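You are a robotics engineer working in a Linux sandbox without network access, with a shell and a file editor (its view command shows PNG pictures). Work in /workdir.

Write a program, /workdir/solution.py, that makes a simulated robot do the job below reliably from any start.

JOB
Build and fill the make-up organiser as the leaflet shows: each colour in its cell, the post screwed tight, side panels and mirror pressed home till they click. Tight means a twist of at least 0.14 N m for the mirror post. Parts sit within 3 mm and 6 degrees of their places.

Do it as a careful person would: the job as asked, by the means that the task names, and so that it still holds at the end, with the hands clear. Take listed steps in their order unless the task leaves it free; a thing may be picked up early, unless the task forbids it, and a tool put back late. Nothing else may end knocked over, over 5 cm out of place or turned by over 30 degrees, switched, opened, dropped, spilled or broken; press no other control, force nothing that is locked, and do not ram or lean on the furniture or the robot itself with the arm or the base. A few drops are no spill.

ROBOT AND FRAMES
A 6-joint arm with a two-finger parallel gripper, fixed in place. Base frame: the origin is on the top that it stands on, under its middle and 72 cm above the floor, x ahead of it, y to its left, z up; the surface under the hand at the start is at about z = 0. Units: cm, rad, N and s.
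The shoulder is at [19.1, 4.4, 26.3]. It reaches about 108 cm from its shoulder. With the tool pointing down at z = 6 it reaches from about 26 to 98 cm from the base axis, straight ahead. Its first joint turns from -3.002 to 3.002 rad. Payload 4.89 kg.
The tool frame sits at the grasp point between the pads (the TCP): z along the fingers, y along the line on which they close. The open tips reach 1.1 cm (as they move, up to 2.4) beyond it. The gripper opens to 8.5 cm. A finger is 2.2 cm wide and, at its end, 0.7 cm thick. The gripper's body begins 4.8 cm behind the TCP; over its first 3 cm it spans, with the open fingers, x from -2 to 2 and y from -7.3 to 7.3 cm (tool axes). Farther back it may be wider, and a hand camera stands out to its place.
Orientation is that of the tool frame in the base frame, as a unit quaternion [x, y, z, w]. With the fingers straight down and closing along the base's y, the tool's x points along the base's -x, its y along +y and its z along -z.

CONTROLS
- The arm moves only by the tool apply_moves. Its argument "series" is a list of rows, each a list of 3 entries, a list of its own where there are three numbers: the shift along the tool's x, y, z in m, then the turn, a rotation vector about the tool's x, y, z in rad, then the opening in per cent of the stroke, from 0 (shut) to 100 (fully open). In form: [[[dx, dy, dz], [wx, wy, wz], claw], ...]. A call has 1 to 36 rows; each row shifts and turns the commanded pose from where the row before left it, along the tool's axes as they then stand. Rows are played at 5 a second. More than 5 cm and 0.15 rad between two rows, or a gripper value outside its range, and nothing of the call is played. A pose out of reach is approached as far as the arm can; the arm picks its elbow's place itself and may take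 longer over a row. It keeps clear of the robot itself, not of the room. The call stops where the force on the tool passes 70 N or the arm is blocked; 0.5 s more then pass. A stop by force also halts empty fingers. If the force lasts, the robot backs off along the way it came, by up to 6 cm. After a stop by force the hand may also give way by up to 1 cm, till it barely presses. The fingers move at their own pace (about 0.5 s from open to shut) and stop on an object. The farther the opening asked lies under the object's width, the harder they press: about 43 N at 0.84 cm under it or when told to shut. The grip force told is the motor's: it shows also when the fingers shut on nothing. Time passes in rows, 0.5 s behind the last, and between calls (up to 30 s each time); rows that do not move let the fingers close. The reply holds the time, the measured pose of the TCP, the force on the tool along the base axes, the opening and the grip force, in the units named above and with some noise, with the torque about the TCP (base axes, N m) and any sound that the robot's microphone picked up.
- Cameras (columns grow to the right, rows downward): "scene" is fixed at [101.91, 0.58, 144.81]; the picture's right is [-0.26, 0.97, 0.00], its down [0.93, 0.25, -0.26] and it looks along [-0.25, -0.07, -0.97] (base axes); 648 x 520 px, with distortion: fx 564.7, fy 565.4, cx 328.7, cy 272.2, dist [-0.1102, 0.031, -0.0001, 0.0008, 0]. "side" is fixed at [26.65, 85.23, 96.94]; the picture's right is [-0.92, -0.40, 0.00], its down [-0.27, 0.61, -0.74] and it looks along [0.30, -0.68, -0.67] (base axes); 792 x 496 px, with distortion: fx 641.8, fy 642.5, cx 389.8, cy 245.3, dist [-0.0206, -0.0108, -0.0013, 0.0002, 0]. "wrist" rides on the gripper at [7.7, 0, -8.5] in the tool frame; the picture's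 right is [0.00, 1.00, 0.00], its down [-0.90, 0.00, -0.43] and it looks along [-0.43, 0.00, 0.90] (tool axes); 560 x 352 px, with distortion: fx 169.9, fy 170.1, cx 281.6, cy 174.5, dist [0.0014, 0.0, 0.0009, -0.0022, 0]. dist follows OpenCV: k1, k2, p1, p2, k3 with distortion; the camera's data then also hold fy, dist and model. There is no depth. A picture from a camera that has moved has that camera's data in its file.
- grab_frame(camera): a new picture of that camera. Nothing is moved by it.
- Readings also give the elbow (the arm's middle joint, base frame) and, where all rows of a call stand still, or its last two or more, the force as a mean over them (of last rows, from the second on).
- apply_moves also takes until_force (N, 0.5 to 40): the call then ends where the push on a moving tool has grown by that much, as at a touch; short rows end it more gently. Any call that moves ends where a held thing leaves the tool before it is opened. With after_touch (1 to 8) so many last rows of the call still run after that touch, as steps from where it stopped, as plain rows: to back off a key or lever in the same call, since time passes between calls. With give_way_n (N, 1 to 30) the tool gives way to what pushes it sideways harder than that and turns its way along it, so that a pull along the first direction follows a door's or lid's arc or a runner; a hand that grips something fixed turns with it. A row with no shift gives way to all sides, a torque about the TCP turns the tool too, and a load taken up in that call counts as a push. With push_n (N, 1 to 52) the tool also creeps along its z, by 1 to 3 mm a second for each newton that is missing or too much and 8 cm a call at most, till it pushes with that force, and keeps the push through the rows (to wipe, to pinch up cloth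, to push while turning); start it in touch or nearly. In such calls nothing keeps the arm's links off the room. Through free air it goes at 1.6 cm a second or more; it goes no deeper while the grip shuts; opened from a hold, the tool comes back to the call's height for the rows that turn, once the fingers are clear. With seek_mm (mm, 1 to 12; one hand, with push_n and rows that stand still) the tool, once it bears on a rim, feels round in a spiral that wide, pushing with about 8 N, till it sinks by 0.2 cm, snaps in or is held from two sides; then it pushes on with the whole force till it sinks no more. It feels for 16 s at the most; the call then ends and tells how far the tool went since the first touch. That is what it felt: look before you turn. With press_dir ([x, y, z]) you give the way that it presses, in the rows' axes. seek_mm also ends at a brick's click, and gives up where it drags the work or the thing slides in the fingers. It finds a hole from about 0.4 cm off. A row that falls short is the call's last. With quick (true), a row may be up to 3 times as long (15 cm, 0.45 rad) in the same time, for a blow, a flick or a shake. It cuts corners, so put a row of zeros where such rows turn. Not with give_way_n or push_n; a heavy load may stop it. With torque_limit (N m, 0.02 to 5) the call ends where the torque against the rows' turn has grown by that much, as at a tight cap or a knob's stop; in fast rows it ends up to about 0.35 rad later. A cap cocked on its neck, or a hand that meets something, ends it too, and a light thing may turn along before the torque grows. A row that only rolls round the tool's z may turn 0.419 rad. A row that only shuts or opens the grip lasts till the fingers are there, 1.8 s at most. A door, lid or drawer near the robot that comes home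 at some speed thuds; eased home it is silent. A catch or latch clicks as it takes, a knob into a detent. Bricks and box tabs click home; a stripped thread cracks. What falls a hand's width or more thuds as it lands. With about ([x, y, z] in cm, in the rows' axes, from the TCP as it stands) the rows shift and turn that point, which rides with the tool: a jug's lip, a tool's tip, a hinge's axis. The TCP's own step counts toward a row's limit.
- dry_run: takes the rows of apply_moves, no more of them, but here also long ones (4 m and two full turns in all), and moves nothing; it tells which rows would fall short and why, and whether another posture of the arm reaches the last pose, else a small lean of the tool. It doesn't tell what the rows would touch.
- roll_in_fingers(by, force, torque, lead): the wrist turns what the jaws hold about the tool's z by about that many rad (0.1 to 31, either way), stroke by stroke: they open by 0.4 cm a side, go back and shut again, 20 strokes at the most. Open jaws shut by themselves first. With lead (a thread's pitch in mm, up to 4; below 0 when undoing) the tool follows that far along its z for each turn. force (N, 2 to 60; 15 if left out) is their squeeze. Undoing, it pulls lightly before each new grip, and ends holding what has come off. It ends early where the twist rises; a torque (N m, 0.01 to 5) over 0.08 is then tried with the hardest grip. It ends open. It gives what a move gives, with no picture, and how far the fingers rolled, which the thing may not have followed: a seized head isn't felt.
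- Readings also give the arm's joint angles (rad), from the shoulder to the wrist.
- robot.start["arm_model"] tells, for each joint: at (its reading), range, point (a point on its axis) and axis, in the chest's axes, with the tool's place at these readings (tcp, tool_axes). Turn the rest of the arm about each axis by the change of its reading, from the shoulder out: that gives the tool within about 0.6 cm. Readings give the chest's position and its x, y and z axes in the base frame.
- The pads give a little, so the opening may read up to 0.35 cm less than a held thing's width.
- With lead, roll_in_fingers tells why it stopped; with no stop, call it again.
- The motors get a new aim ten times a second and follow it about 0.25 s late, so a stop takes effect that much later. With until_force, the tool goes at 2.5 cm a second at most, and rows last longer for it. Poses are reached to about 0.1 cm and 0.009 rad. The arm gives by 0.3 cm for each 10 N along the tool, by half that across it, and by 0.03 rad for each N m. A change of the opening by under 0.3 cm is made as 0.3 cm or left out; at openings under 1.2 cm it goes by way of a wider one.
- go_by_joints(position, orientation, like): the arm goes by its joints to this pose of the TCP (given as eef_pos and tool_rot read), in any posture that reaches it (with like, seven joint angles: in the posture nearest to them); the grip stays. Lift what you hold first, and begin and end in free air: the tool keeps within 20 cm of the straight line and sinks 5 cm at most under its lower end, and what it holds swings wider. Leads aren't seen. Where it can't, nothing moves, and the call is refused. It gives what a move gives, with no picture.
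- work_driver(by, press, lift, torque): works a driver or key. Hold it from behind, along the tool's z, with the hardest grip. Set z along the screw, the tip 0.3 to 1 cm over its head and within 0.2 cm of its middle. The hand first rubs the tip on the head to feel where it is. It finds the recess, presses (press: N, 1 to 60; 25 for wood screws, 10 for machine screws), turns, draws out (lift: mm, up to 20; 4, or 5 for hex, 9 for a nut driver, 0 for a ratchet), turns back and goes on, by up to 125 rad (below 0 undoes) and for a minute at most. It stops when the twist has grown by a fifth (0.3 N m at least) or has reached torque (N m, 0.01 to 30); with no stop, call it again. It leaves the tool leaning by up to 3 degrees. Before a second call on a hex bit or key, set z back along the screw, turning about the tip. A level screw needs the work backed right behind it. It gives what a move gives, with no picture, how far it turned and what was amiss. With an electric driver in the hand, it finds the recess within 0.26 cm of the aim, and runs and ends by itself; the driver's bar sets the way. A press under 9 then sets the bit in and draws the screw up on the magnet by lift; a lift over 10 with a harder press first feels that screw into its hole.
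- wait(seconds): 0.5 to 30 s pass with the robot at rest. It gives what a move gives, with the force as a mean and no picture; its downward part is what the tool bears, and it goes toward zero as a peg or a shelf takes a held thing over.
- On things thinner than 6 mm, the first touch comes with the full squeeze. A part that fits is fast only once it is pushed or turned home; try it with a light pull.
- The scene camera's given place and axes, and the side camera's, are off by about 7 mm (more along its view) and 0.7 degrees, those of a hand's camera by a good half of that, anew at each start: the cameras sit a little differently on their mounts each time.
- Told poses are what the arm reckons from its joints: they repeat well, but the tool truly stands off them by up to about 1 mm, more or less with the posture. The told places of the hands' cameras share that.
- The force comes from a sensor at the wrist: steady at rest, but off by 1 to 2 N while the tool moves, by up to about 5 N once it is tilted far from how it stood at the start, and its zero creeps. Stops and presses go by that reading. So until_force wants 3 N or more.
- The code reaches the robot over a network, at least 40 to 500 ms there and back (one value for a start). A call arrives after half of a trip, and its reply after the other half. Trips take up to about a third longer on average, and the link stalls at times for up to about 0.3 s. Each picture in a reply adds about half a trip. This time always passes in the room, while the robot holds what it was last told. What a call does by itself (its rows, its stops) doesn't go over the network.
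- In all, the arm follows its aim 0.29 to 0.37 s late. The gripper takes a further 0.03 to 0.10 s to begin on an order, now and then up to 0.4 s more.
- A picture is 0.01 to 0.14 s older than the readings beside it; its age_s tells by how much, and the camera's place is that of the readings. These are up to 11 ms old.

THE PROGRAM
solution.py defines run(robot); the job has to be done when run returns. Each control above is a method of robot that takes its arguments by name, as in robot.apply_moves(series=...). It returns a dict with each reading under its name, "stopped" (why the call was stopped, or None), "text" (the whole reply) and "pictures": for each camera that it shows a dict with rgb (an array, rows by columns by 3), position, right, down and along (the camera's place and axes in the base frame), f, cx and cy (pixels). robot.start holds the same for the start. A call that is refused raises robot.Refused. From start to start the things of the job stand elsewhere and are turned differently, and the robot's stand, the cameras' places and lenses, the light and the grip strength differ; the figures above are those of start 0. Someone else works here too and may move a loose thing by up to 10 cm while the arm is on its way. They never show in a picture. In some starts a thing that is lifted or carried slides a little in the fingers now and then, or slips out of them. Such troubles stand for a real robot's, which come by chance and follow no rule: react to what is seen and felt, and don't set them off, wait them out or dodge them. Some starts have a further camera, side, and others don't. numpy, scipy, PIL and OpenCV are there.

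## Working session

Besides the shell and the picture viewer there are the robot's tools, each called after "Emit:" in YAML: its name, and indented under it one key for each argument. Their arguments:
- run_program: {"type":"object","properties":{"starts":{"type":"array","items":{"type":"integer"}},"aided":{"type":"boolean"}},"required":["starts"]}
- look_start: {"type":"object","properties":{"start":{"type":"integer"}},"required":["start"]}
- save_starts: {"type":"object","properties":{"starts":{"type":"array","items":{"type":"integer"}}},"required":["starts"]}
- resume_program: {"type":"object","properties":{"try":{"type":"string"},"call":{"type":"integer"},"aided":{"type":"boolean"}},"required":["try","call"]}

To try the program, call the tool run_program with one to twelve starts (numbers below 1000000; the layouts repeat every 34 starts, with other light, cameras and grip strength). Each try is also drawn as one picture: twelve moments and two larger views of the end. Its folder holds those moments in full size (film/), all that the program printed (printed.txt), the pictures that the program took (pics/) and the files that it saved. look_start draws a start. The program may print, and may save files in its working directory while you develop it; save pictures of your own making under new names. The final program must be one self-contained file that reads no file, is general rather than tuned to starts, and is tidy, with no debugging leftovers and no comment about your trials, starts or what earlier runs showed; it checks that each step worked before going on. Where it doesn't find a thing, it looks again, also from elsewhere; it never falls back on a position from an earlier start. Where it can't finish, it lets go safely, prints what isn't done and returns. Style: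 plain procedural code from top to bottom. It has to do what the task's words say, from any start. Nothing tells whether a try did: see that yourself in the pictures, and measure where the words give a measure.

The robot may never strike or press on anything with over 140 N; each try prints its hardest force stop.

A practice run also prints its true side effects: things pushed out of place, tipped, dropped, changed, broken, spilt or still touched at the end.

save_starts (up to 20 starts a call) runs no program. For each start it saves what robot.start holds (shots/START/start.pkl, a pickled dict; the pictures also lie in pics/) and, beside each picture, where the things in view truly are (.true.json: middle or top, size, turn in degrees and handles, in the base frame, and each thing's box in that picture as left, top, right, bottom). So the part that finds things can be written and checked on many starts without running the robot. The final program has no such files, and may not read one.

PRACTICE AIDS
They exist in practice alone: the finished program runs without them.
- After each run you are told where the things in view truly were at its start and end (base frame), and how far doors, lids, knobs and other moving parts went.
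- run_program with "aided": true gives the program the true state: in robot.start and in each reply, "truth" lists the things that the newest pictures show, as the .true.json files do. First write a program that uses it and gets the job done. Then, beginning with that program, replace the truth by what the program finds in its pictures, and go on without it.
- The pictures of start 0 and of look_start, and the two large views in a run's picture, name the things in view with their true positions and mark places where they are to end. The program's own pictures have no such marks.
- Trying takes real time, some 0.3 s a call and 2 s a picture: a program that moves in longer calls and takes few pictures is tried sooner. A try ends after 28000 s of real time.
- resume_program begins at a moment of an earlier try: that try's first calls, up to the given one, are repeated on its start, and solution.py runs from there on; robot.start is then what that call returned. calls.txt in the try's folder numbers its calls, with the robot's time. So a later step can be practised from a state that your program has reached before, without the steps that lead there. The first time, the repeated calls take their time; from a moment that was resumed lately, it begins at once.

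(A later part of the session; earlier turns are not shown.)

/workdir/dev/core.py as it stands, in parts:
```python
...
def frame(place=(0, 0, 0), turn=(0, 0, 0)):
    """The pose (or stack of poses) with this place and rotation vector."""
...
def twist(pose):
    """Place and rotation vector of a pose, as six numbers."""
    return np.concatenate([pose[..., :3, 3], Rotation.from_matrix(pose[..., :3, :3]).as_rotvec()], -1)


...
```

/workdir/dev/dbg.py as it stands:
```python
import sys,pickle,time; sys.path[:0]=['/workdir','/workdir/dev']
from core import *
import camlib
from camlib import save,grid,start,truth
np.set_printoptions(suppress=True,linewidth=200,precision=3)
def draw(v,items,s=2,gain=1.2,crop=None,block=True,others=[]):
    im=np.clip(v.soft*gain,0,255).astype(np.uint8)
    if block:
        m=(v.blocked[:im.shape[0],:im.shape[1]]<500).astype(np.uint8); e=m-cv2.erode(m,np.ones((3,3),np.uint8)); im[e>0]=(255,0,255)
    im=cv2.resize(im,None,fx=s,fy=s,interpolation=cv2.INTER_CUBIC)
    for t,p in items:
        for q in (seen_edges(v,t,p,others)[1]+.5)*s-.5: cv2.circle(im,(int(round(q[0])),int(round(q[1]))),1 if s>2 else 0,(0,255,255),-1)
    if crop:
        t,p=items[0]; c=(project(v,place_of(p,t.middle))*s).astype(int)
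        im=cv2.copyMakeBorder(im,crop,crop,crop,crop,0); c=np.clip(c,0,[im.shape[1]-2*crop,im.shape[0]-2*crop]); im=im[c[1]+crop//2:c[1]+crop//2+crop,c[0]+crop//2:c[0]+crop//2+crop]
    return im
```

```bash
cd /workdir; sed -e 's/\[\] {"joints allow.*//' -e "s/{.*joints allow.*//" runs/008_start9/printed.txt | cut -c1-260 | head -130
```

```text
4 [ 60.085 -13.419   0.59   -0.001  -0.002   2.355] 0.8572296 [ 0.047  0.481 -0.456 -0.005 -0.005  0.007]
== long
   gap 0.7 j6 0.11
   fit [-0.078 -0.01   0.001  0.    -0.     0.002] 0.43
   down 24 miss [-0.049  0.016  0.011  0.002 -0.001 -0.003] F [-0.8, 0.1, 0.4] T [-0.01, -0.11, 0.01] w 1.76 0.1 None 
   shut 26 miss [-0.049  0.03   0.011  0.001 -0.003 -0.001] F [-0.1, 0.3, 0.6] T [0.01, -0.1, -0.02] w 0.4 29.2 None ['mean force: [-0.24, 0.22, 0.39]'] 
   lift 27 miss [-0.021  0.001 -1.999  0.002 -0.001 -0.003] F [-0.3, 0.2, -0.8] T [0.0, -0.05, 0.0] w 0.4 28.8 None 
   inhand [-0.026 -0.079 -0.061 -0.009  0.009  0.002] 0.64
   gap 1.38 j6 0.29
   base [-0.011 -0.03   0.022 -0.    -0.    -0.001] 0.88
   inhand [ 0.213 -0.04  -0.069  0.003  0.02   0.   ] 0.7
   over 41 miss [-0.072 -0.034 -2.533 -0.003 -0.008  0.   ] F [-0.5, -0.1, -0.1] T [0.03, -0.06, 0.0] w 0.4 28.7 None 
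   in 42 miss [-0.055 -0.022 -1.443 -0.003 -0.008  0.   ] F [-0.8, 0.1, 1.0] T [0.05, -0.03, 0.01] w 0.4 29.2 stopped in row 8: the force on the tool changed by as much as was asked; the commanded pose now lies on the row's line, as far along as the tool got [
   open 43 miss [-0.055 -0.022 -1.443 -0.003 -0.008  0.   ] F [-0.4, -0.2, 0.6] T [0.04, -0.05, 0.01] w 1.2 0.0 None ['mean force: [-0.47, -0.19, 0.71]'] 
   base [ 0.01  -0.    -0.013  0.    -0.     0.   ] 0.9
   check [ 0.086 -0.012 -0.348  0.008  0.018  0.001] 0.82
== short2
   gap 0.39 j6 1.78
   fit [-0.045 -0.01  -0.002 -0.    -0.     0.004] 0.37
   down 59 miss [ 0.064 -0.012 -0.043  0.004  0.002 -0.001] F [-0.4, -0.6, 0.2] T [0.07, -0.05, 0.01] w 1.85 0.2 None 
   shut 61 miss [ 0.014 -0.018 -0.043  0.004  0.002 -0.001] F [-0.6, 0.1, 0.3] T [-0.03, -0.08, 0.01] w 0.4 29.5 None ['mean force: [-0.56, 0.16, 0.26]'] 
   lift 62 miss [-0.007 -0.011 -2.093  0.004  0.002 -0.001] F [-0.4, 0.4, -0.4] T [-0.05, -0.04, -0.01] w 0.4 28.8 None 
   inhand [ 0.175  0.072 -0.048 -0.002  0.027  0.002] 0.76
   gap 0.56 j6 -1.26
   base [ 0.03   0.006  0.029  0.    -0.001 -0.   ] 0.79
   inhand [ 0.075  0.006  0.007 -0.004  0.006  0.007] 0.19
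   over 76 miss [ 0.017  0.078 -3.317 -0.003  0.003 -0.001] F [-0.6, 0.3, -0.1] T [-0.02, -0.08, 0.01] w 0.0 26.0 None 
   in 77 miss [ 0.003  0.021  0.343 -0.003  0.003 -0.001] F [-0.5, 0.3, 0.3] T [-0.04, -0.07, 0.0] w 0.0 26.5 None 
   open 78 miss [ 0.003  0.021  0.343 -0.003  0.003 -0.001] F [-0.4, 0.4, 0.2] T [-0.05, -0.07, 0.01] w 1.2 0.1 None ['mean force: [-0.42, 0.29, 0.28]'] 
   base [-0.042  0.005 -0.031  0.    -0.     0.001] 0.8
   check [-0.065  0.026  0.035  0.015 -0.018 -0.001] 0.32
== short1
   gap 0.4 j6 1.74
   fit [-0.104  0.056  0.006 -0.    -0.    -0.006] 0.37
   down 97 miss [ 0.015  0.014 -0.025  0.003 -0.001  0.   ] F [-0.6, 0.0, 0.2] T [0.0, -0.07, 0.01] w 1.81 0.1 None 
   shut 99 miss [ 0.021 -0.022 -0.025  0.003 -0.001 -0.002] F [-1.8, 1.6, 0.5] T [0.02, -0.05, 0.11] w 0.4 29.2 None ['mean force: [-1.75, 1.51, 0.52]'] 
   lift 100 miss [-0.007 -0.007 -1.985  0.003 -0.001  0.   ] F [-0.8, 0.3, -0.4] T [-0.05, -0.12, 0.0] w 0.4 28.8 None 
   inhand [-0.169  0.017 -0.008  0.    -0.012  0.006] 0.69
   gap 0.55 j6 -1.24
   base [-0.014 -0.004  0.017  0.    -0.    -0.   ] 0.8
   inhand [-0.107 -0.013 -0.132 -0.001  0.01  -0.003] 0.76
   over 114 miss [-0.008 -0.025 -3.31  -0.001  0.002  0.004] F [-0.1, -0.1, -0.3] T [0.01, 0.0, 0.0] w 0.4 28.6 None 
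   in 115 miss [-0.039 -0.047 -1.52  -0.001  0.002  0.004] F [-0.5, 0.4, 1.0] T [-0.01, -0.05, 0.01] w 0.4 28.7 stopped in row 12: the force on the tool changed by as much as was asked; the commanded pose now lies on the row's line, as far along as the tool go
   open 116 miss [-0.039 -0.047 -1.52  -0.001  0.002 -0.006] F [-1.0, -0.1, 0.7] T [0.01, -0.14, 0.02] w 1.2 0.0 None ['mean force: [-0.75, 0.06, 0.74]'] 
   base [0.02  0.023 0.    0.    0.    0.   ] 0.82
   check [-0.169  0.159 -0.075 -0.006 -0.003 -0.006] 0.49
== side1
   gap 0.7 j6 -1.03
   fit [-0.112 -0.024  0.004 -0.     0.    -0.   ] 0.28
   down 135 miss [-0.034 -0.002  0.038  0.001 -0.002 -0.003] F [-0.6, 0.3, 0.6] T [-0.04, -0.08, 0.0] w 1.99 0.0 None 
   shut 137 miss [-0.041  0.006  0.038  0.001 -0.002 -0.003] F [-1.0, 0.4, 0.7] T [-0.01, -0.09, -0.02] w 0.61 31.8 None ['mean force: [-0.91, 0.52, 0.67]'] 
   lift 138 miss [ 0.016 -0.009 -1.992  0.003 -0.001 -0.003] F [-0.6, 0.5, -0.8] T [-0.06, -0.08, 0.0] w 0.61 31.9 None 
   inhand [ 0.064 -0.01   0.058 -0.003 -0.015 -0.003] 0.68
   gap 0.65 j6 -1.22
   base [-0.009  0.024  0.005  0.     0.     0.   ] 0.83
   inhand [ 0.047 -0.007  0.096  0.003 -0.016 -0.005] 0.58
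   over 151 miss [ 0.008 -0.005 -1.081  0.    -0.001  0.003] F [-0.8, -0.3, 0.4] T [0.06, -0.11, 0.0] w 0.61 31.5 None 
   in 152 miss [0.005 0.002 0.009 0.001 0.001 0.003] F [-0.6, -0.1, 0.4] T [-0.01, -0.01, 0.02] w 0.61 31.9 stopped in row 8: the force on the tool changed by as much as was asked; the commanded pose now lies on the row's line, as far along as the tool got ["s
   press 153 miss [ 0.254 -0.048  0.649 -0.002  0.009  0.003] F [-13.2, -4.7, 24.9] T [0.05, 0.19, 0.05] w 0.61 31.3 None ['mean force: [-9.81, -3.58, 18.38]'] 
   rest 154 miss [ 0.254 -0.048  0.649 -0.002  0.009  0.003] F [-13.0, -4.6, 24.8] T [0.04, 0.2, 0.07] w 0.61 31.8 None ['mean force: [-13.05, -4.75, 24.76]'] 
   open 155 miss [ 0.282 -0.034  0.669 -0.003  0.012  0.003] F [-0.6, -0.1, 0.5] T [0.02, -0.07, 0.02] w 1.41 0.0 None ['mean force: [-0.8, -0.13, 0.7]'] 
   base [ 0.004 -0.031  0.011  0.     0.     0.   ] 0.84
   check [-0.623 -0.027  0.975 -0.007  0.029  0.008] 0.6
== side2
   gap 0.7 j6 -0.96
   fit [ 0.011 -0.004  0.002 -0.     0.    -0.004] 0.4
   down 173 miss [-0.004 -0.01   0.037 -0.001  0.002 -0.   ] F [-0.3, 0.0, 0.0] T [0.0, -0.03, 0.02] w 1.99 0.1 None 
   shut 175 miss [-0.004  0.004  0.027  0.005 -0.002 -0.   ] F [-0.7, 0.2, 0.4] T [0.01, -0.02, 0.03] w 0.61 31.3 None ['mean force: [-0.71, 0.22, 0.43]'] 
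   lift 176 miss [ 0.039  0.032 -1.963  0.005 -0.002 -0.   ] F [-0.6, -0.1, -0.4] T [0.04, -0.07, -0.01] w 0.61 31.6 None 
   inhand [-0.022 -0.003 -0.006  0.001 -0.    -0.001] 0.69
   gap 2.16 j6 -1.18
   base [ 0.003  0.025 -0.018  0.    -0.    -0.   ] 0.8
   inhand [ 0.082  0.01   0.033 -0.003  0.017 -0.001] 0.62
   over 182 miss [-0.015  0.022 -1.104  0.     0.003  0.003] F [-0.3, 0.3, 0.3] T [-0.03, -0.03, 0.03] w 0.61 31.4 None ['mean force: [-0.36, 0.16, 0.31]'] 
   in 183 miss [0.011 0.014 0.276 0.    0.003 0.003] F [0.0, 0.4, 0.6] T [-0.04, 0.0, 0.03] w 0.61 31.7 None 
   press 184 miss [-0.03  -0.     0.866  0.001  0.001  0.003] F [-7.6, 3.6, 27.8] T [0.09, 0.12, 0.01] w 0.61 31.6 None ['mean force: [-5.71, 2.34, 18.89]', 'heard: snap'] 
   rest 185 miss [-0.03  -0.     0.876  0.001  0.001  0.003] F [-7.9, 3.6, 27.9] T [0.07, 0.08, 0.02] w 0.61 31.2 None ['mean force: [-7.72, 3.44, 27.9]'] 
   open 186 miss [-0.037  0.007  0.887  0.001  0.001  0.003] F [-0.4, 0.2, 0.2] T [-0.01, -0.06, 0.0] w 1.41 0.1 None ['mean force: [-0.45, 0.25, 0.43]'] 
   base [-0.015 -0.018 -0.001  0.     0.    -0.   ] 0.83
   check [-0.124 -0.161  0.161 -0.028  0.015  0.004] 0.55
== top
   gap 0.7 j6 1.15
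   fit [ 0.191  0.093 -0.034  0.     0.001  0.001] 0.35
   down 205 miss [ 0.054 -0.078  0.044 -0.001  0.    -0.001] F [-0.9, -0.4, 0.1] T [0.06, -0.13, 0.02] w 7.2 0.0 None 
   shut 207 miss [ 0.024 -0.058 -0.066 -0.003 -0.001 -0.001] F [-0.1, 0.3, 1.2] T [0.04, -0.04, -0.01] w 5.8 29.1 None ['mean force: [-0.68, 0.18, 1.48]'] 
   lift 208 miss [ 0.045 -0.104 -1.956 -0.001  0.    -0.001] F [-0.5, -0.5, -0.9] T [0.09, -0.07, 0.01] w 5.8 29.1 None 
   inhand [-0.024  0.025 -0.182 -0.015  0.03  -0.002] 0.45
   gap 1.99 j6 0.37
   base [-0.004  0.001 -0.043  0.     0.     0.   ] 0.73
   inhand [ 0.082 -0.029 -0.404 -0.011  0.072 -0.006] 0.49
   over 222 miss [ 0.031  0.03  -1.294 -0.001  0.002 -0.001] F [-0.1, -0.4, -0.1] T [0.06, -0.01, 0.01] w 5.8 28.2 None 
   in 223 miss [ 0.004 -0.084 -0.384 -0.002 -0.006 -0.001] F [-0.5, 0.1, 1.4] T [0.01, -0.02, 0.0] w 5.8 28.9 stopped in row 8: the force on the tool changed by as much as was asked; the commanded pose now lies on the row's line, as far along as the tool got [
   open 224 miss [ 0.004 -0.084 -0.374 -0.002 -0.006 -0.001] F [-0.4, 0.0, 0.7] T [0.0, -0.05, 0.0] w 6.59 0.1 None ['mean force: [-0.49, 0.02, 0.77]'] 
   base [ 0.039  0.023  0.002  0.    -0.    -0.001] 0.8
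   check [ 0.024 -0.029  0.032  0.008 -0.027 -0.019] 0.67
== drawer
   gap 0.7 j6 -0.08
   fit [-0.03   0.262 -0.038 -0.     0.     0.002] 0.56
   down 236 miss [-0.071 -0.007  0.014 -0.     0.004 -0.001] F [-0.2, -0.3, 0.2] T [0.05, -0.03, 0.01] w 6.99 0.0 None 
   shut 238 miss [-0.062 -0.004 -0.016  0.002  0.004 -0.001] F [-1.0, -0.1, 1.1] T [-0.04, -0.08, 0.01] w 5.65 31.0 None ['mean force: [-0.78, 0.0, 1.1]'] 
   lift 239 miss [-0.036 -0.015 -1.986 -0.     0.004 -0.001] F [-0.3, 0.1, -0.9] T [-0.03, -0.02, 0.02] w 5.65 31.1 None 
   inhand [ 0.011 -0.038 -0.044 -0.01  -0.059 -0.007] 0.38
   base [-0.029 -0.024  0.015 -0.     0.     0.   ] 0.66
   inhand [-0.173  0.023  0.012  0.001  0.017  0.006] 0.24
   slid 254 miss [ 3.267 -0.063  0.007 -0.001  0.001 -0.001] F [-0.4, 0.1, -0.7] T [0.0, -0.05, -0.01] w 5.65 31.1 stopped in row 6: the force on the tool changed by as much as was asked; the commanded pose now lies on the row's line, as far along as the tool 
   open 255 miss [ 3.26  -0.07   0.017 -0.001  0.001 -0.001] F [-0.5, -0.1, -0.2] T [0.01, -0.06, 0.0] w 6.45 0.0 None ['mean force: [-0.46, -0.06, -0.23]'] 
   base [ 0.042  0.132 -0.011 -0.     0.     0.011] 0.59
   check [-0.034  0.058  0.594  0.046  0.032  0.006] 0.36
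   push 262 miss [-0.053  0.025 -0.041  0.008 -0.004  0.002] F [0.3, 0.8, -0.5] T [-0.09, 0.04, 0.0] w 0.0 26.2 None 
   open 264 miss [ 0.964  0.077  0.06   0.007 -0.007  0.002] F [-0.6, -0.4, -0.3] T [0.04, -0.08, 0.0] w 0.8 0.0 None ['mean force: [-0.54, -0.42, -0.4]'] 
   base [-0.023  0.021  0.009 -0.     0.     0.   ] 0.54
   check [ 0.066 -0.133  0.234  0.002  0.023 -0.03 ] 0.21
== red
   gap 0.72 j6 0.07
   fit [ 0.272  0.084  0.015 -0.     0.     0.   ] 0.52
   down 278 miss [ 0.058 -0.02  -0.018  0.     0.002 -0.002] F [-0.4, 0.6, 0.5] T [-0.08, -0.07, 0.0] w 2.88 0.0 None 
   shut 280 miss [ 0.053 -0.028 -0.038  0.     0.002  0.007] F [-0.8, 0.2, 0.8] T [-0.04, -0.1, 0.0] w 1.51 27.9 None ['mean force: [-0.95, 0.24, 0.86]'] 
   lift 281 miss [ 0.021 -0.045 -1.988  0.     0.002  0.007] F [0.2, 0.2, -1.5] T [-0.03, 0.02, 0.0] w 1.47 27.3 None 
   inhand [-0.029 -0.02  -0.059  0.01   0.001  0.   ] 0.35
   gap 1.83 j6 -0.03
   base [-0.002 -0.012  0.029 -0.     0.    -0.001] 0.84
   inhand [-0.017 -0.068  0.042  0.002  0.011  0.   ] 0.32
   over 289 miss [ 0.005  0.01  -3.324  0.002  0.001 -0.001] F [-0.4, 0.4, -0.7] T [-0.04, -0.07, 0.02] w 1.47 27.3 None 
   in 290 miss [ 0.025  0.028 -0.854 -0.    -0.001 -0.001] F [-0.1, 1.2, 1.1] T [-0.08, -0.1, 0.01] w 1.47 27.6 stopped in row 15: the force on the tool changed by as much as was asked; the commanded pose now lies on the row's line, as far along as the tool go
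   open 291 miss [ 0.029  0.036 -0.844 -0.    -0.001 -0.001] F [-0.5, 0.9, 0.7] T [-0.12, -0.07, 0.01] w 2.29 0.0 None ['mean force: [-0.35, 0.83, 0.79]'] 
   base [ 0.031  0.007  0.008 -0.     0.    -0.   ] 0.84
   check [-0.213 -0.153  0.025 -0.012 -0.031 -0.   ] 0.7
== pink
   gap 0.72 j6 -0.09
   fit [ 0.17  -0.066  0.016 -0.     0.    -0.   ] 0.49
```

View /workdir/runs/008_start9/film.png

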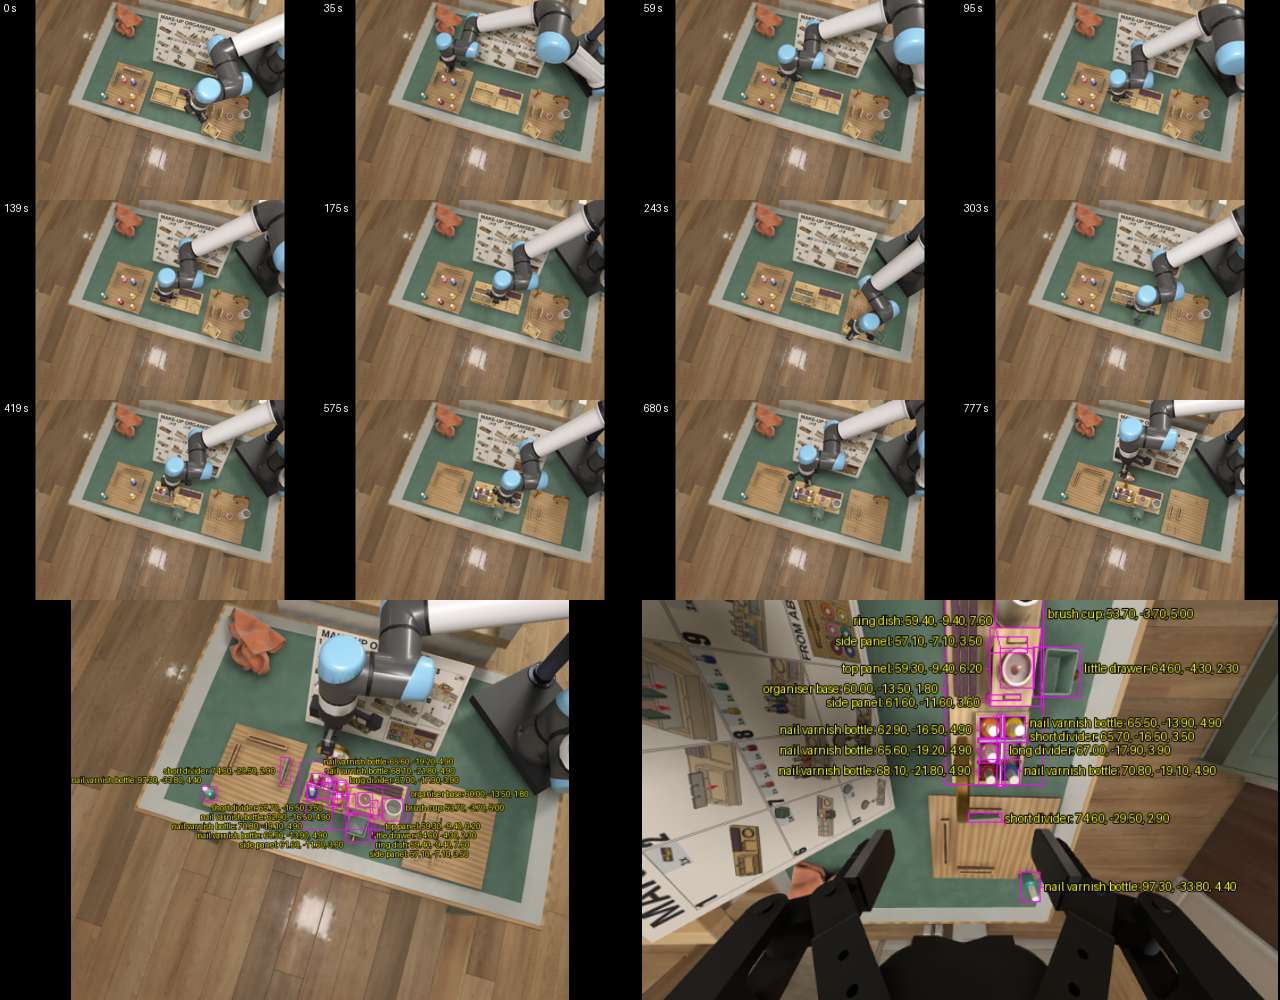

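```bash
cd /workdir && sed -e 's/\[\] {"joints allow.*//' -e "s/{.*joints allow.*//" -e 's/stopped in row \([0-9]*\): the force on the tool changed.*/STOP\1/' runs/008_start9/printed.txt | cut -c1-420 | sed -n '130,240p' | grep -E "==|in |roll|check|seek|over"; cat > dev/showlog.py <<'EOF'
import pickle,sys,glob,numpy as np
np.set_printoptions(suppress=True,linewidth=200,precision=2)
d=glob.glob(f'/workdir/runs/{int(sys.argv[1]):03d}_*')[0]
st,log=pickle.load(open(d+'/log.pkl','rb'))
for i in range(int(sys.argv[2]),min(len(log),int(sys.argv[3]))+1):
    n,kw,r=log[i-1]
    if 'eef_pos' not in r: print(i,n,kw if n!='dry_run' else r['text'][:100]); continue
    ex=[l[:150] for l in r['text'].split('\n') if not l.startswith(('time', 'eef', 'tool_rot', 'contact', 'wrist_t', 'grip_w', 'finger_f', 'joint', 'elbow', 'chest','mean force'))]
    print(i,n[:5],len(kw.get('series',[])),{k:v for k,v in kw.items() if k!='series'} or '',r['time'],r['eef_pos'],'F',r['contact_force'],'w',r['grip_width'],r['finger_force'],*ex)
EOF
python dev/showlog.py 8 59 78;  python dev/showlog.py 8 41 43
```

```text
   over 320 miss [-0.032  0.009 -3.264 -0.001  0.     0.002] F [-0.5, -0.4, -1.0] T [0.06, -0.07, 0.01] w 1.51 31.0 None 
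   in 321 miss [-0.027  0.008  0.346 -0.002 -0.002 -0.007] F [-0.2, 0.3, -0.4] T [-0.06, -0.06, 0.0] w 1.51 31.0 None 
   check [ 0.151  0.089 -0.571  0.032 -0.009  0.   ] 0.69
== orange
   over 356 miss [-0.015  0.04  -3.307  0.     0.002  0.001] F [-0.9, 0.3, -0.8] T [-0.04, -0.14, 0.02] w 1.51 28.5 None 
   in 357 miss [-0.044  0.029 -1.357  0.     0.002  0.001] F [-0.3, 0.2, -0.7] T [-0.08, -0.1, 0.02] w 1.51 28.6 STOP12
   check [ 0.174  0.039 -0.228  0.019 -0.033 -0.   ] 0.72
== blue
   over 394 miss [-0.013  0.017 -3.33  -0.003  0.    -0.003] F [-0.8, 0.1, -0.2] T [-0.02, -0.1, 0.01] w 1.51 27.1 None 
   in 395 miss [ 0.005  0.008  0.36  -0.002  0.002 -0.003] F [-1.0, 0.0, -0.4] T [0.01, -0.14, 0.02] w 1.51 27.5 None 
   check [-0.204  0.089 -0.033  0.017 -0.007  0.   ] 0.73
== yellow
   over 424 miss [ 0.044  0.037 -3.256 -0.     0.005 -0.001] F [-0.6, 0.2, -0.1] T [-0.03, -0.07, 0.01] w 1.51 31.2 None 
   in 425 miss [ 0.003  0.021  0.304  0.001  0.    -0.001] F [1.0, -2.2, -0.3] T [0.07, -0.22, 0.02] w 1.51 31.4 None 
   check [-0.087 -0.046 -0.232  0.008 -0.004  0.   ] 0.75
== cup
   over 457 miss [-0.032  0.066 -0.797 -0.     0.009  0.001] F [-0.5, 0.4, -0.4] T [-0.08, -0.06, 0.02] w 4.81 27.6 None 
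   in 458 miss [-0.013  0.05  -0.027 -0.     0.009  0.001] F [-0.9, -0.4, 0.3] T [0.04, -0.16, 0.01] w 4.81 27.8 STOP7
   check [ 0.006  0.038  0.033  0.006  0.016 -0.   ] 0.84
== dish
   over 495 miss [ 0.044 -0.06  -0.947 -0.002  0.005  0.005] F [0.0, -0.4, -0.1] T [0.05, 0.0, 0.01] w 3.84 28.5 None 
   in 496 miss [ 0.065 -0.045  0.054 -0.002  0.005  0.005] F [-0.5, 0.5, 1.0] T [-0.07, -0.06, 0.02] w 3.84 28.9 STOP6
   check [ 0.243 -0.082 -0.266 -0.007 -0.062 -0.   ] 0.64
== post
   over 530 miss [ 0.04  -0.001 -1.407 -0.    -0.    -0.001] F [-0.7, 0.3, -0.6] T [-0.05, -0.09, 0.02] w 2.56 33.0 None 
   in 531 miss [ 0.023 -0.001 -0.567 -0.001 -0.004 -0.001] F [0.1, 0.3, 0.7] T [-0.12, -0.1, 0.02] w 2.56 32.8 STOP7
   roll 532 miss [ 0.     0.    -0.217  0.     0.     0.   ] F [-0.8, 0.4, -0.5] T [-0.07, -0.11, 0.02] w 3.89 0.1 None ['mean force: [-0.73, 0.3, -0.45]', 'fingers rolled: 18.5', 'strokes: 7'] {'mean force': [-0.73, 0.3, -0.45], 'fingers rolled': 18.5, 'strokes': 7}
   roll 533 miss [ 0.     0.    -0.037 -0.     0.    -0.   ] F [-0.6, 0.4, 0.0] T [-0.07, -0.08, 0.03] w 3.89 0.0 the twist at the wrist rose to the torque asked for ['mean force: [-0.7, 0.3, -0.12]', 'fingers rolled: 8.447', 'strokes: 5', 'stopped: the twist at the wrist rose to the torque asked for'] {'mean force': [-0.7, 0.3, -0.12], 'fingers rolled': 8.447, 'strokes': 5}
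   check [ 0.011 -0.11   0.526  0.017  0.005 -0.   ] 0.61
== mirror
59 apply 5 {'until_force': 6} 70.7 [73.34, -30.57, 4.75] F [-0.4, -0.6, 0.2] w 1.85 0.2
60 apply 1  71.8 [73.3, -30.6, 4.75] F [-0.6, 0.2, 0.4] w 0.4 29.1
61 apply 1  72.7 [73.3, -30.6, 4.75] F [-0.6, 0.1, 0.3] w 0.4 29.5
62 apply 5  74.4 [73.29, -30.62, 6.8] F [-0.4, 0.4, -0.4] w 0.4 28.8
63 apply 2  75.7 [73.26, -30.61, 10.74] F [-0.5, -0.1, -0.7] w 0.0 26.7 stopped in row 2: the held thing left the tool; the commanded pose is now the measured one
64 grab_frame {'camera': 'wrist'}
65 apply 25  81.7 [69.83, -17.84, 10.82] F [-0.3, -0.3, -0.3] w 0.0 26.6
66 grab_frame {'camera': 'wrist'}
67 apply 2  83.0 [69.86, -17.85, 9.2] F [-0.2, -0.4, 0.4] w 0.0 26.0
68 apply 1  83.9 [69.86, -17.85, 9.19] F [-0.1, -0.4, 0.6] w 0.0 26.6
69 apply 1  84.8 [69.79, -17.79, 9.2] F [-0.4, -0.2, 0.4] w 0.0 26.4
70 apply 1  85.7 [69.79, -17.79, 9.2] F [-0.5, -0.1, 0.4] w 0.0 26.0
71 apply 1  86.6 [69.86, -17.86, 9.2] F [-0.7, -0.1, 0.2] w 0.0 26.5
72 apply 1  87.5 [69.81, -17.7, 9.17] F [-0.9, -0.1, -0.3] w 0.0 26.2
73 apply 1  88.4 [69.84, -17.82, 9.26] F [-0.7, 0.1, 0.1] w 0.0 26.8
74 apply 1  89.3 [69.85, -17.82, 9.25] F [-0.8, -0.3, -0.4] w 0.0 26.2
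75 apply 1  90.2 [69.85, -17.82, 9.24] F [-0.8, -0.2, -0.4] w 0.0 27.0
76 apply 1  91.1 [69.75, -17.76, 9.23] F [-0.6, 0.3, -0.1] w 0.0 26.0
77 apply 18 {'until_force': 4} 95.4 [69.8, -17.79, 5.57] F [-0.5, 0.3, 0.3] w 0.0 26.5
78 apply 1  96.5 [69.8, -17.79, 5.57] F [-0.4, 0.4, 0.2] w 1.2 0.1
41 apply 1  49.1 [67.22, -17.92, 8.38] F [-0.5, -0.1, -0.1] w 0.4 28.7
42 apply 14 {'until_force': 4} 51.3 [67.22, -17.9, 7.29] F [-0.8, 0.1, 1.0] w 0.4 29.2 stopped in row 8: the force on the tool changed by as much as was asked; the commanded pose now lies on the row's line, as far along as the tool got
43 apply 1  52.4 [67.22, -17.9, 7.29] F [-0.4, -0.2, 0.6] w 1.2 0.0
```

```bash
cd /workdir && cat > dev/t3.py <<'EOF'
from dbg import *
st,log=pickle.load(open('/workdir/runs/008_start9/log.pkl','rb'))
P=lambda r: frame(r['eef_pos'],Rotation.from_quat(r['tool_rot']).as_rotvec())
aim=P(st); np.set_printoptions(precision=3)
for i,(n,kw,r) in enumerate(log[:62],1):
    if n!='apply_moves': continue
    a0=aim
    for a,b,c in kw['series']: aim=aim@frame(np.array(a)*100,b)
    T=P(r)
    if r['stopped']: aim=T
    if i>14: print(i,len(kw['series']),'cmd',(aim-a0)[:3,3],twist(aim@inv(a0))[3:],'err',(T-aim)[:3,3],twist(T@inv(aim))[3:],np.array(r['joint angles']))
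EOF
python dev/t3.py; cut -c1-110 runs/007_start9/printed.txt | head -45
```

```text
15 1 cmd [ 0.  0. -0.] [-0.  0.  0.] err [-0.055 -0.045  0.019] [ 0.002 -0.001 -0.002] [-0.702  0.958  0.     1.127  2.086  1.569  0.112]
16 1 cmd [ 0.033  0.027 -0.012] [-0.001  0.     0.001] err [-0.058  0.038  0.031] [ 0.003 -0.001 -0.003] [-0.7    0.958  0.     1.127  2.086  1.569  0.113]
17 1 cmd [ 0.015 -0.039 -0.012] [-0.001  0.     0.001] err [-0.043 -0.053  0.033] [ 0.004 -0.001 -0.004] [-0.702  0.96   0.     1.124  2.082  1.569  0.112]
18 1 cmd [-0.003  0.039 -0.006] [-0.001  0.     0.001] err [-0.02  -0.072  0.059] [-0.003  0.001  0.004] [-0.698  0.96   0.     1.124  2.086  1.576  0.108]
19 1 cmd [-0.015  0.027 -0.018] [ 0.003 -0.001 -0.004] err [-0.025  0.011  0.076] [-0.006  0.003  0.008] [-0.698  0.958  0.     1.127  2.087  1.576  0.108]
20 1 cmd [-0.003 -0.039 -0.018] [ 0.003 -0.001 -0.004] err [-0.021  0.04  -0.036] [ 0.001 -0.     0.001] [-0.702  0.96   0.     1.127  2.087  1.567  0.117]
21 1 cmd [-0.003 -0.033  0.06 ] [-0.002  0.001  0.002] err [-0.058 -0.057  0.024] [ 0.003 -0.001 -0.001] [-0.703  0.958  0.     1.127  2.086  1.567  0.115]
22 1 cmd [ 0.021  0.045 -0.012] [-0.002  0.001  0.002] err [-0.049  0.018 -0.014] [-0.003  0.002  0.003] [-0.7    0.958  0.     1.127  2.087  1.574  0.11 ]
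23 1 cmd [ 0.003 -0.027  0.018] [ 0.002 -0.001 -0.001] err [-0.052  0.036 -0.033] [-0.003  0.002  0.005] [-0.7    0.958  0.     1.127  2.087  1.573  0.112]
24 6 cmd [ 0.002  0.003 -2.5  ] [-0. -0. -0.] err [-0.004 -0.027 -0.013] [-0.003  0.002  0.005] [-0.7    0.993  0.     1.131  2.126  1.573  0.112]
25 1 cmd [-0.  0.  0.] [-0. -0. -0.] err [-0.004 -0.017 -0.013] [-0.004 -0.     0.003] [-0.7    0.993  0.     1.131  2.126  1.573  0.112]
26 1 cmd [-0.  0.  0.] [-0. -0. -0.] err [ 0.006 -0.017 -0.013] [-0.004 -0.     0.003] [-0.7    0.993  0.     1.131  2.126  1.573  0.112]
27 5 cmd [-0.001 -0.002  2.   ] [-0. -0. -0.] err [-0.032 -0.015 -0.003] [-0.003  0.002  0.005] [-0.7    0.965  0.     1.127  2.094  1.573  0.112]
28 2 cmd [-0.003 -0.004  4.   ] [-0. -0. -0.] err [-0.029  0.019 -0.013] [-0.003  0.002  0.005] [-0.7    0.916  0.     1.11   2.028  1.573  0.112]
30 12 cmd [-7.751 22.787 -0.667] [-0.001 -0.003  0.026] err [-0.049  0.032 -0.005] [-0.001  0.002  0.001] [-0.496  0.6    0.     1.737  2.339  1.569  0.291]
32 2 cmd [ 0.028  0.011 -1.678] [ 0.     0.    -0.001] err [-0.087  0.031 -0.037] [-0.001  0.002  0.002] [-0.496  0.628  0.     1.744  2.375  1.569  0.291]
33 1 cmd [ 0. -0.  0.] [-0. -0.  0.] err [-0.077  0.031 -0.017] [-0.001  0.002  0.002] [-0.496  0.628  0.     1.744  2.375  1.569  0.291]
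34 1 cmd [-0.01  -0.028 -0.002] [ 0.    -0.001  0.   ] err [-0.066  0.059 -0.015] [-0.001  0.003  0.002] [-0.496  0.628  0.     1.744  2.375  1.569  0.291]
35 1 cmd [-0.01  -0.028 -0.002] [ 0.    -0.001  0.   ] err [-0.056  0.087 -0.013] [-0.001  0.004  0.002] [-0.496  0.628  0.     1.744  2.375  1.569  0.291]
36 1 cmd [-0.01  -0.028 -0.002] [ 0.    -0.001  0.   ] err [-0.095  0.034 -0.05 ] [-0.001  0.004  0.002] [-0.497  0.628  0.     1.745  2.375  1.569  0.29 ]
37 1 cmd [0.02  0.02  0.022] [ 0.    -0.001  0.   ] err [-0.115  0.014 -0.062] [-0.001  0.005  0.002] [-0.497  0.628  0.     1.745  2.375  1.569  0.29 ]
38 1 cmd [0.02  0.02  0.016] [ 0.    -0.001  0.   ] err [-0.004  0.004  0.022] [-0.002  0.006  0.002] [-0.496  0.628  0.     1.74   2.372  1.569  0.291]
39 1 cmd [-0.058  0.015 -0.044] [ 0.    -0.001  0.   ] err [-0.056  0.059 -0.064] [-0.002  0.007  0.002] [-0.496  0.628  0.     1.745  2.375  1.569  0.291]
40 1 cmd [ 0.007 -0.028  0.034] [ 0.    -0.001  0.   ] err [-0.054  0.067 -0.008] [-0.002  0.007  0.002] [-0.496  0.627  0.     1.744  2.374  1.569  0.291]
41 1 cmd [ 0.002 -0.016 -0.02 ] [ 0.    -0.001  0.   ] err [-0.035 -0.018  0.012] [-0.006 -0.001  0.001] [-0.497  0.627  0.     1.749  2.388  1.569  0.29 ]
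42 14 cmd [-0.035  0.002 -1.078] [-0.006 -0.001  0.001] err [0. 0. 0.] [ 0.  0. -0.] [-0.496  0.646  0.     1.752  2.41   1.569  0.291]
43 1 cmd [0. 0. 0.] [-0.  0. -0.] err [0. 0. 0.] [ 0.  0. -0.] [-0.496  0.646  0.     1.752  2.41   1.569  0.291]
44 5 cmd [0. 0. 7.] [-0.  0. -0.] err [ 0.03 -0.    0.03] [ 0. -0. -0.] [-0.496  0.531  0.     1.716  2.258  1.569  0.291]
45 1 cmd [0. 0. 0.] [-0.  0. -0.] err [ 0.03 -0.    0.01] [ 0. -0. -0.] [-0.496  0.532  0.     1.716  2.258  1.569  0.291]
47 14 cmd [ 2.621 -9.115 -2.581] [ 0.012  0.005 -1.598] err [ 0.049 -0.075 -0.009] [ 0.003 -0.001 -0.004] [-0.597  0.679  0.     1.534  2.211  1.567  1.794]
49 3 cmd [ 3.429 -3.639 -1.   ] [-0. -0. -0.] err [ 0.01   0.034 -0.079] [ 0.003 -0.001 -0.004] [-0.611  0.784  0.     1.37   2.152  1.567  1.778]
51 1 cmd [0. 0. 0.] [-0.  0. -0.] err [ 0.01   0.044 -0.079] [ 0.003 -0.001 -0.004] [-0.611  0.784  0.     1.372  2.154  1.567  1.778]
52 3 cmd [ 0.032  0.032 -3.502] [0.    0.    0.004] err [-0.012 -0.048 -0.027] [ 0.004 -0.001  0.001] [-0.611  0.831  0.     1.384  2.213  1.567  1.77 ]
53 1 cmd [0. 0. 0.] [-0.  0.  0.] err [-0.022 -0.038 -0.027] [ 0.004 -0.001  0.001] [-0.611  0.831  0.     1.384  2.213  1.567  1.77 ]
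54 1 cmd [0.013 0.023 0.016] [-0.002  0.    -0.   ] err [-0.035 -0.06  -0.044] [ 0.007 -0.001  0.001] [-0.611  0.831  0.     1.384  2.213  1.567  1.77 ]
55 1 cmd [0.013 0.023 0.016] [-0.002  0.    -0.   ] err [ 0.001  0.027 -0.08 ] [0.008 0.001 0.001] [-0.609  0.831  0.     1.384  2.213  1.567  1.772]
56 1 cmd [-0.017 -0.043  0.029] [-0.002 -0.001 -0.   ] err [-0.042  0.    -0.019] [0.003 0.003 0.001] [-0.607  0.831  0.     1.382  2.211  1.576  1.773]
57 1 cmd [ 0.019 -0.002 -0.025] [ 0.002 -0.001 -0.   ] err [ 0.029 -0.038 -0.114] [0.001 0.004 0.002] [-0.607  0.834  0.     1.379  2.211  1.576  1.773]
58 1 cmd [-0.035  0.023  0.046] [ 0.002 -0.001 -0.   ] err [-0.017 -0.021 -0.04 ] [0.007 0.002 0.002] [-0.611  0.831  0.     1.384  2.211  1.567  1.77 ]
59 5 cmd [ 0.007 -0.007 -2.5  ] [-0.  0.  0.] err [ 0.036  0.036 -0.04 ] [0.006 0.004 0.002] [-0.609  0.867  0.     1.388  2.253  1.567  1.772]
60 1 cmd [0. 0. 0.] [-0.  0.  0.] err [-0.004  0.006 -0.04 ] [0.006 0.004 0.002] [-0.611  0.867  0.     1.388  2.253  1.567  1.77 ]
61 1 cmd [0. 0. 0.] [-0. -0.  0.] err [-0.004  0.006 -0.04 ] [0.006 0.004 0.002] [-0.611  0.867  0.     1.388  2.253  1.567  1.77 ]
62 5 cmd [-0.006  0.005  2.   ] [-0.  0.  0.] err [-0.008 -0.019  0.01 ] [0.006 0.004 0.002] [-0.611  0.838  0.     1.384  2.22   1.567  1.77 ]
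go [ 67.17 -17.64  25.  ] err [-0.    0.04 -0.01] [ 0.002 -0.001 -0.004] None [] [-0.492, 0.4, 0.0, 1.597, 1.9
go [ 67.17 -17.64  12.  ] err [ 0.01 -0.06  0.04] [ 0.001 -0.003  0.005] None [] [-0.494, 0.567, 0.0, 1.728, 2
arrive [-0.05 -0.03 -0.04] [ 0.001 -0.003  0.005] [-0.9, -0.2, 0.3] 8.53 5.0
zero [-0.05 -0.03 -0.04] [ 0.001 -0.003  0.005] [-1.0, -0.1, 0.2] 8.53 5.9
zero [-0.05 -0.03 -0.04] [ 0.001 -0.003  0.005] [-0.9, -0.1, 0.3] 8.53 6.8
zero [-0.05 -0.03 -0.04] [ 0.001 -0.003  0.005] [-0.9, -0.1, 0.4] 8.53 7.7
zero [-0.05 -0.03 -0.04] [ 0.001 -0.003  0.005] [-0.9, -0.2, 0.4] 8.53 8.6
wait [-0.05 -0.03 -0.04] [ 0.001 -0.003  0.005] [-0.9, -0.2, 0.1] 8.53 10.2
wait [-0.05 -0.03 -0.04] [ 0.001 -0.003  0.005] [-0.9, -0.2, 0.1] 8.53 11.7
+y.03 [-0.05 -0.03 -0.04] [ 0.001 -0.003  0.005] [-0.8, -0.2, 0.2] 8.53 12.6
+y.03 [-0.05  0.06 -0.03] [ 0.001 -0.003  0.005] [-0.8, -0.3, 0.5] 8.53 13.5
+y.03 [-0.05  0.06 -0.03] [ 0.001 -0.003  0.005] [-0.8, -0.2, 0.4] 8.53 14.4
+y.03 [-0.05  0.06 -0.03] [ 0.001 -0.003  0.005] [-0.8, -0.1, 0.4] 8.53 15.3
+y.03 [-0.05  0.06 -0.03] [ 0.001 -0.003  0.005] [-0.8, 0.0, 0.4] 8.53 16.2
+y.03 [-0.    0.18 -0.04] [ 0.001 -0.003  0.005] [-0.7, -0.2, 0.3] 8.53 17.1
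-y.03 [-0.    0.18 -0.04] [ 0.001 -0.003  0.005] [-0.7, -0.1, 0.3] 8.53 18.0
-y.03 [-0.05  0.06 -0.04] [ 0.001 -0.003  0.005] [-0.1, 0.2, 0.0] 8.53 18.9
-y.03 [-0.05  0.06 -0.04] [ 0.001 -0.003  0.005] [-0.1, 0.4, -0.1] 8.53 19.8
-y.03 [-0.05  0.06 -0.04] [ 0.001 -0.003  0.005] [-0.1, 0.3, 0.1] 8.53 20.7
-y.03 [-0.05 -0.04 -0.03] [ 0.001 -0.003  0.005] [-0.5, -0.3, -0.1] 8.53 21.6
-y.03 [-0.05 -0.04 -0.03] [ 0.001 -0.003  0.005] [-0.4, -0.3, 0.0] 8.53 22.5
+x.05 [ 0.02 -0.07 -0.04] [ 0.001 -0.003  0.005] [-0.4, 0.1, -0.1] 8.53 23.4
+x.05 [ 0.02 -0.07 -0.04] [ 0.001 -0.003  0.005] [-0.2, 0.0, -0.1] 8.53 24.3
+x.05 [ 0.13 -0.08 -0.04] [ 0.001 -0.003  0.005] [-0.2, -0.3, -0.3] 8.53 25.2
+x.05 [ 0.15  0.02 -0.03] [ 0.001 -0.003  0.005] [-0.8, -0.3, -0.6] 8.53 26.1
-x.05 [ 0.15  0.02 -0.02] [ 0.001 -0.003  0.005] [-0.7, -0.3, -0.6] 8.53 27.0
-x.05 [ 0.04 -0.03 -0.02] [ 0.001 -0.003  0.005] [-0.7, 0.4, 0.0] 8.53 27.9
-x.05 [ 0.05 -0.03 -0.03] [ 0.001 -0.003  0.005] [-0.6, 0.3, 0.0] 8.53 28.9
-x.05 [-0.05  0.    0.  ] [ 0.001 -0.003  0.005] [-0.6, -0.2, 0.0] 8.53 29.8
+z.3 [-0.08 -0.01  0.27] [ 0.001 -0.003  0.005] [-0.3, 0.6, 0.0] 8.53 30.6
+z.3 [-0.06 -0.02  0.58] [ 0.001 -0.003  0.005] [-0.9, 0.0, 0.1] 8.53 31.6
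+z.3 [-0.03 -0.03  0.86] [ 0.001 -0.003  0.005] [0.0, 0.2, -0.1] 8.53 32.5
+z.3 [-0.05 -0.01  1.19] [ 0.001 -0.003  0.005] [-0.2, 0.0, 0.1] 8.53 33.4
+z.3 [-0.05  0.    1.48] [ 0.001 -0.003  0.005] [-0.8, 0.9, 0.4] 8.53 34.2
+z.3 [-0.06  0.01  1.79] [ 0.001 -0.003  0.005] [-0.4, 0.4, 0.2] 8.53 35.2
-z.6 [-0.05 -0.01  1.16] [ 0.001 -0.003  0.005] [-0.4, -0.2, -0.5] 8.53 36.1
-z.6 [-0.06 -0.01  0.57] [ 0.    -0.004  0.005] [0.1, 0.2, -0.5] 8.53 37.0
-z.6 [-0.05 -0.01 -0.01] [ 0.001 -0.003  0.005] [-0.4, 0.3, -0.4] 8.53 37.9
fix full [-0.06 -0.01 -0.02] [ 0.002  0.006 -0.003] [-0.3, 0.2, -0.2] 8.53 39.2
fix full [ 0.07 -0.03 -0.04] [ 0.    -0.004 -0.004] [-0.4, -0.1, -0.5] 8.53 40.5
fix full [-0.03  0.02 -0.02] [-0.009 -0.001  0.005] [-0.7, 0.1, -0.4] 8.53 41.8
fix full [-0.03  0.03 -0.01] [0.002 0.006 0.005] [-0.5, 0.0, -0.3] 8.53 43.1
fix full [ 0.07 -0.01  0.1 ] [ 0.    -0.004 -0.004] [-0.6, -0.3, 0.1] 8.53 44.4
fix half [ 0.09 -0.01 -0.01] [ 0.    -0.004 -0.004] [-0.6, 0.0, 0.0] 8.53 45.3
fix half [-0.02  0.02  0.01] [ 0.    -0.004 -0.004] [-0.6, 0.4, -0.1] 8.53 46.2
```

```bash
cd /workdir && cat > dev/t3.py <<'EOF'
from dbg import *
st,log=pickle.load(open('/workdir/runs/008_start9/log.pkl','rb'))
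P=lambda r: frame(r['eef_pos'],Rotation.from_quat(r['tool_rot']).as_rotvec())
aim=P(st); A=[];M=[]; np.set_printoptions(precision=2)
for i,(n,kw,r) in enumerate(log[:500],1):
    if n!='apply_moves': continue
    for a,b,c in kw['series']: aim=aim@frame(np.array(a)*100,b)
    T=P(r)
    if r['stopped']: aim=T
    elif len(kw['series'])==1 and len(kw)==1:
        A.append(aim);M.append(T)
        if 14<i<24 or 32<i<42 or 52<i<59 or 67<i<77: print(i,aim[:3,3],T[:3,3],Rotation.from_matrix(aim[:3,:3]).as_euler('xyz',degrees=True),Rotation.from_matrix(T[:3,:3]).as_euler('xyz',degrees=True))
M=np.array(M)
for k in range(3):
    per=np.arange(.05,.2,.00002); c=np.abs(np.exp(2j*np.pi*M[:,k,3][None]/per[:,None]).mean(1)); print(k,per[c.argmax()],c.max())
E=Rotation.from_matrix(M[:,:3,:3]).as_euler('xyz'); E[:,0]%=2*np.pi
for k in range(3):
    per=np.arange(.004,.02,.000001); c=np.abs(np.exp(2j*np.pi*E[:,k][None]/per[:,None]).mean(1)); print(k,per[c.argmax()],c.max())
EOF
python dev/t3.py
```

```text
15 [ 74.97 -40.63   7.21] [ 74.92 -40.67   7.23] [180.     0.   133.43] [179.89  -0.05 133.33]
16 [ 75.01 -40.6    7.2 ] [ 74.95 -40.56   7.23] [-179.95    0.03  133.49] [179.89  -0.05 133.33]
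17 [ 75.02 -40.64   7.19] [ 74.98 -40.69   7.22] [-179.9     0.05  133.54] [179.89  -0.05 133.33]
18 [ 75.02 -40.6    7.18] [ 75.   -40.67   7.24] [-179.85    0.07  133.59] [-179.68    0.13  133.84]
19 [ 75.   -40.57   7.16] [ 74.98 -40.56   7.24] [179.99   0.01 133.39] [-179.68    0.13  133.84]
20 [ 75.   -40.61   7.15] [ 74.98 -40.57   7.11] [179.83  -0.06 133.18] [179.79  -0.09 133.23]
21 [ 75.   -40.64   7.21] [ 74.94 -40.7    7.23] [179.93  -0.02 133.28] [179.79  -0.09 133.23]
22 [ 75.02 -40.6    7.19] [ 74.97 -40.58   7.18] [-179.97    0.03  133.39] [-179.79    0.09  133.59]
23 [ 75.02 -40.63   7.21] [ 74.97 -40.59   7.18] [179.92  -0.01 133.31] [-179.89    0.05  133.59]
33 [ 67.3  -17.83   8.37] [ 67.22 -17.8    8.35] [179.82   0.15 134.75] [179.96   0.11 134.87]
34 [ 67.29 -17.86   8.36] [ 67.22 -17.8    8.35] [179.79   0.17 134.75] [179.96   0.11 134.87]
35 [ 67.28 -17.89   8.36] [ 67.22 -17.8    8.35] [179.75   0.2  134.76] [179.96   0.11 134.87]
36 [ 67.27 -17.91   8.36] [ 67.17 -17.88   8.31] [179.72   0.23 134.76] [179.96   0.11 134.87]
37 [ 67.28 -17.89   8.38] [ 67.17 -17.88   8.32] [179.69   0.26 134.77] [179.96   0.11 134.87]
38 [ 67.3  -17.87   8.4 ] [ 67.3  -17.87   8.42] [179.65   0.28 134.77] [179.96   0.11 134.87]
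39 [ 67.25 -17.86   8.35] [ 67.19 -17.8    8.29] [179.62   0.31 134.77] [179.96   0.11 134.87]
40 [ 67.25 -17.89   8.39] [ 67.2  -17.82   8.38] [179.59   0.34 134.78] [179.96   0.11 134.87]
41 [ 67.26 -17.9    8.37] [ 67.22 -17.92   8.38] [179.55   0.36 134.78] [179.74   0.63 134.86]
53 [ 73.3  -30.62   7.21] [ 73.28 -30.66   7.18] [-179.99    0.     43.55] [-179.83   -0.19   43.58]
54 [ 73.32 -30.6    7.22] [ 73.28 -30.66   7.18] [179.93   0.1   43.54] [-179.83   -0.19   43.58]
55 [ 73.33 -30.58   7.24] [ 73.33 -30.55   7.16] [179.85   0.2   43.52] [-179.79   -0.09   43.58]
56 [ 73.31 -30.62   7.27] [ 73.27 -30.62   7.25] [179.75   0.24  43.5 ] [179.98   0.26  43.58]
57 [ 73.33 -30.62   7.24] [ 73.36 -30.66   7.13] [179.76   0.12  43.49] [179.98   0.26  43.58]
58 [ 73.3  -30.6    7.29] [ 73.28 -30.62   7.25] [179.78  -0.01  43.48] [-179.83   -0.19   43.58]
68 [ 69.82 -17.8    9.21] [ 69.86 -17.85   9.19] [ 179.98    0.   -135.11] [-179.74    0.02 -135.08]
69 [ 69.79 -17.77   9.23] [ 69.79 -17.79   9.2 ] [ 179.84   -0.   -135.13] [ 179.85   -0.06 -135.08]
70 [ 69.81 -17.78   9.23] [ 69.79 -17.79   9.2 ] [ 179.9     0.03 -135.15] [ 179.85   -0.06 -135.08]
71 [ 69.82 -17.79   9.24] [ 69.86 -17.86   9.2 ] [ 179.97    0.06 -135.17] [ 179.85   -0.06 -135.08]
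72 [ 69.8  -17.75   9.25] [ 69.81 -17.7    9.17] [-179.97    0.1  -135.19] [-179.64   -0.03 -135.08]
73 [ 69.8  -17.81   9.28] [ 69.84 -17.82   9.26] [ 179.84    0.11 -135.21] [-179.64   -0.03 -135.08]
74 [ 69.78 -17.8    9.25] [ 69.85 -17.82   9.25] [ 179.65    0.13 -135.23] [ 179.81   -0.17 -135.08]
75 [ 69.77 -17.79   9.22] [ 69.85 -17.82   9.24] [ 179.74    0.21 -135.25] [ 179.66    0.39 -135.08]
76 [ 69.74 -17.78   9.21] [ 69.75 -17.76   9.23] [ 179.89    0.02 -135.26] [ 179.81   -0.17 -135.08]
0 0.173439999999995 0.20692313419143857
1 0.08405999999999861 0.22843723884805056
2 0.06917999999999921 0.2604808855189371
0 0.020000000000002124 0.6347329959274361
1 0.020000000000002124 0.5134888993455701
2 0.009758000000000764 0.43938276011334076
```

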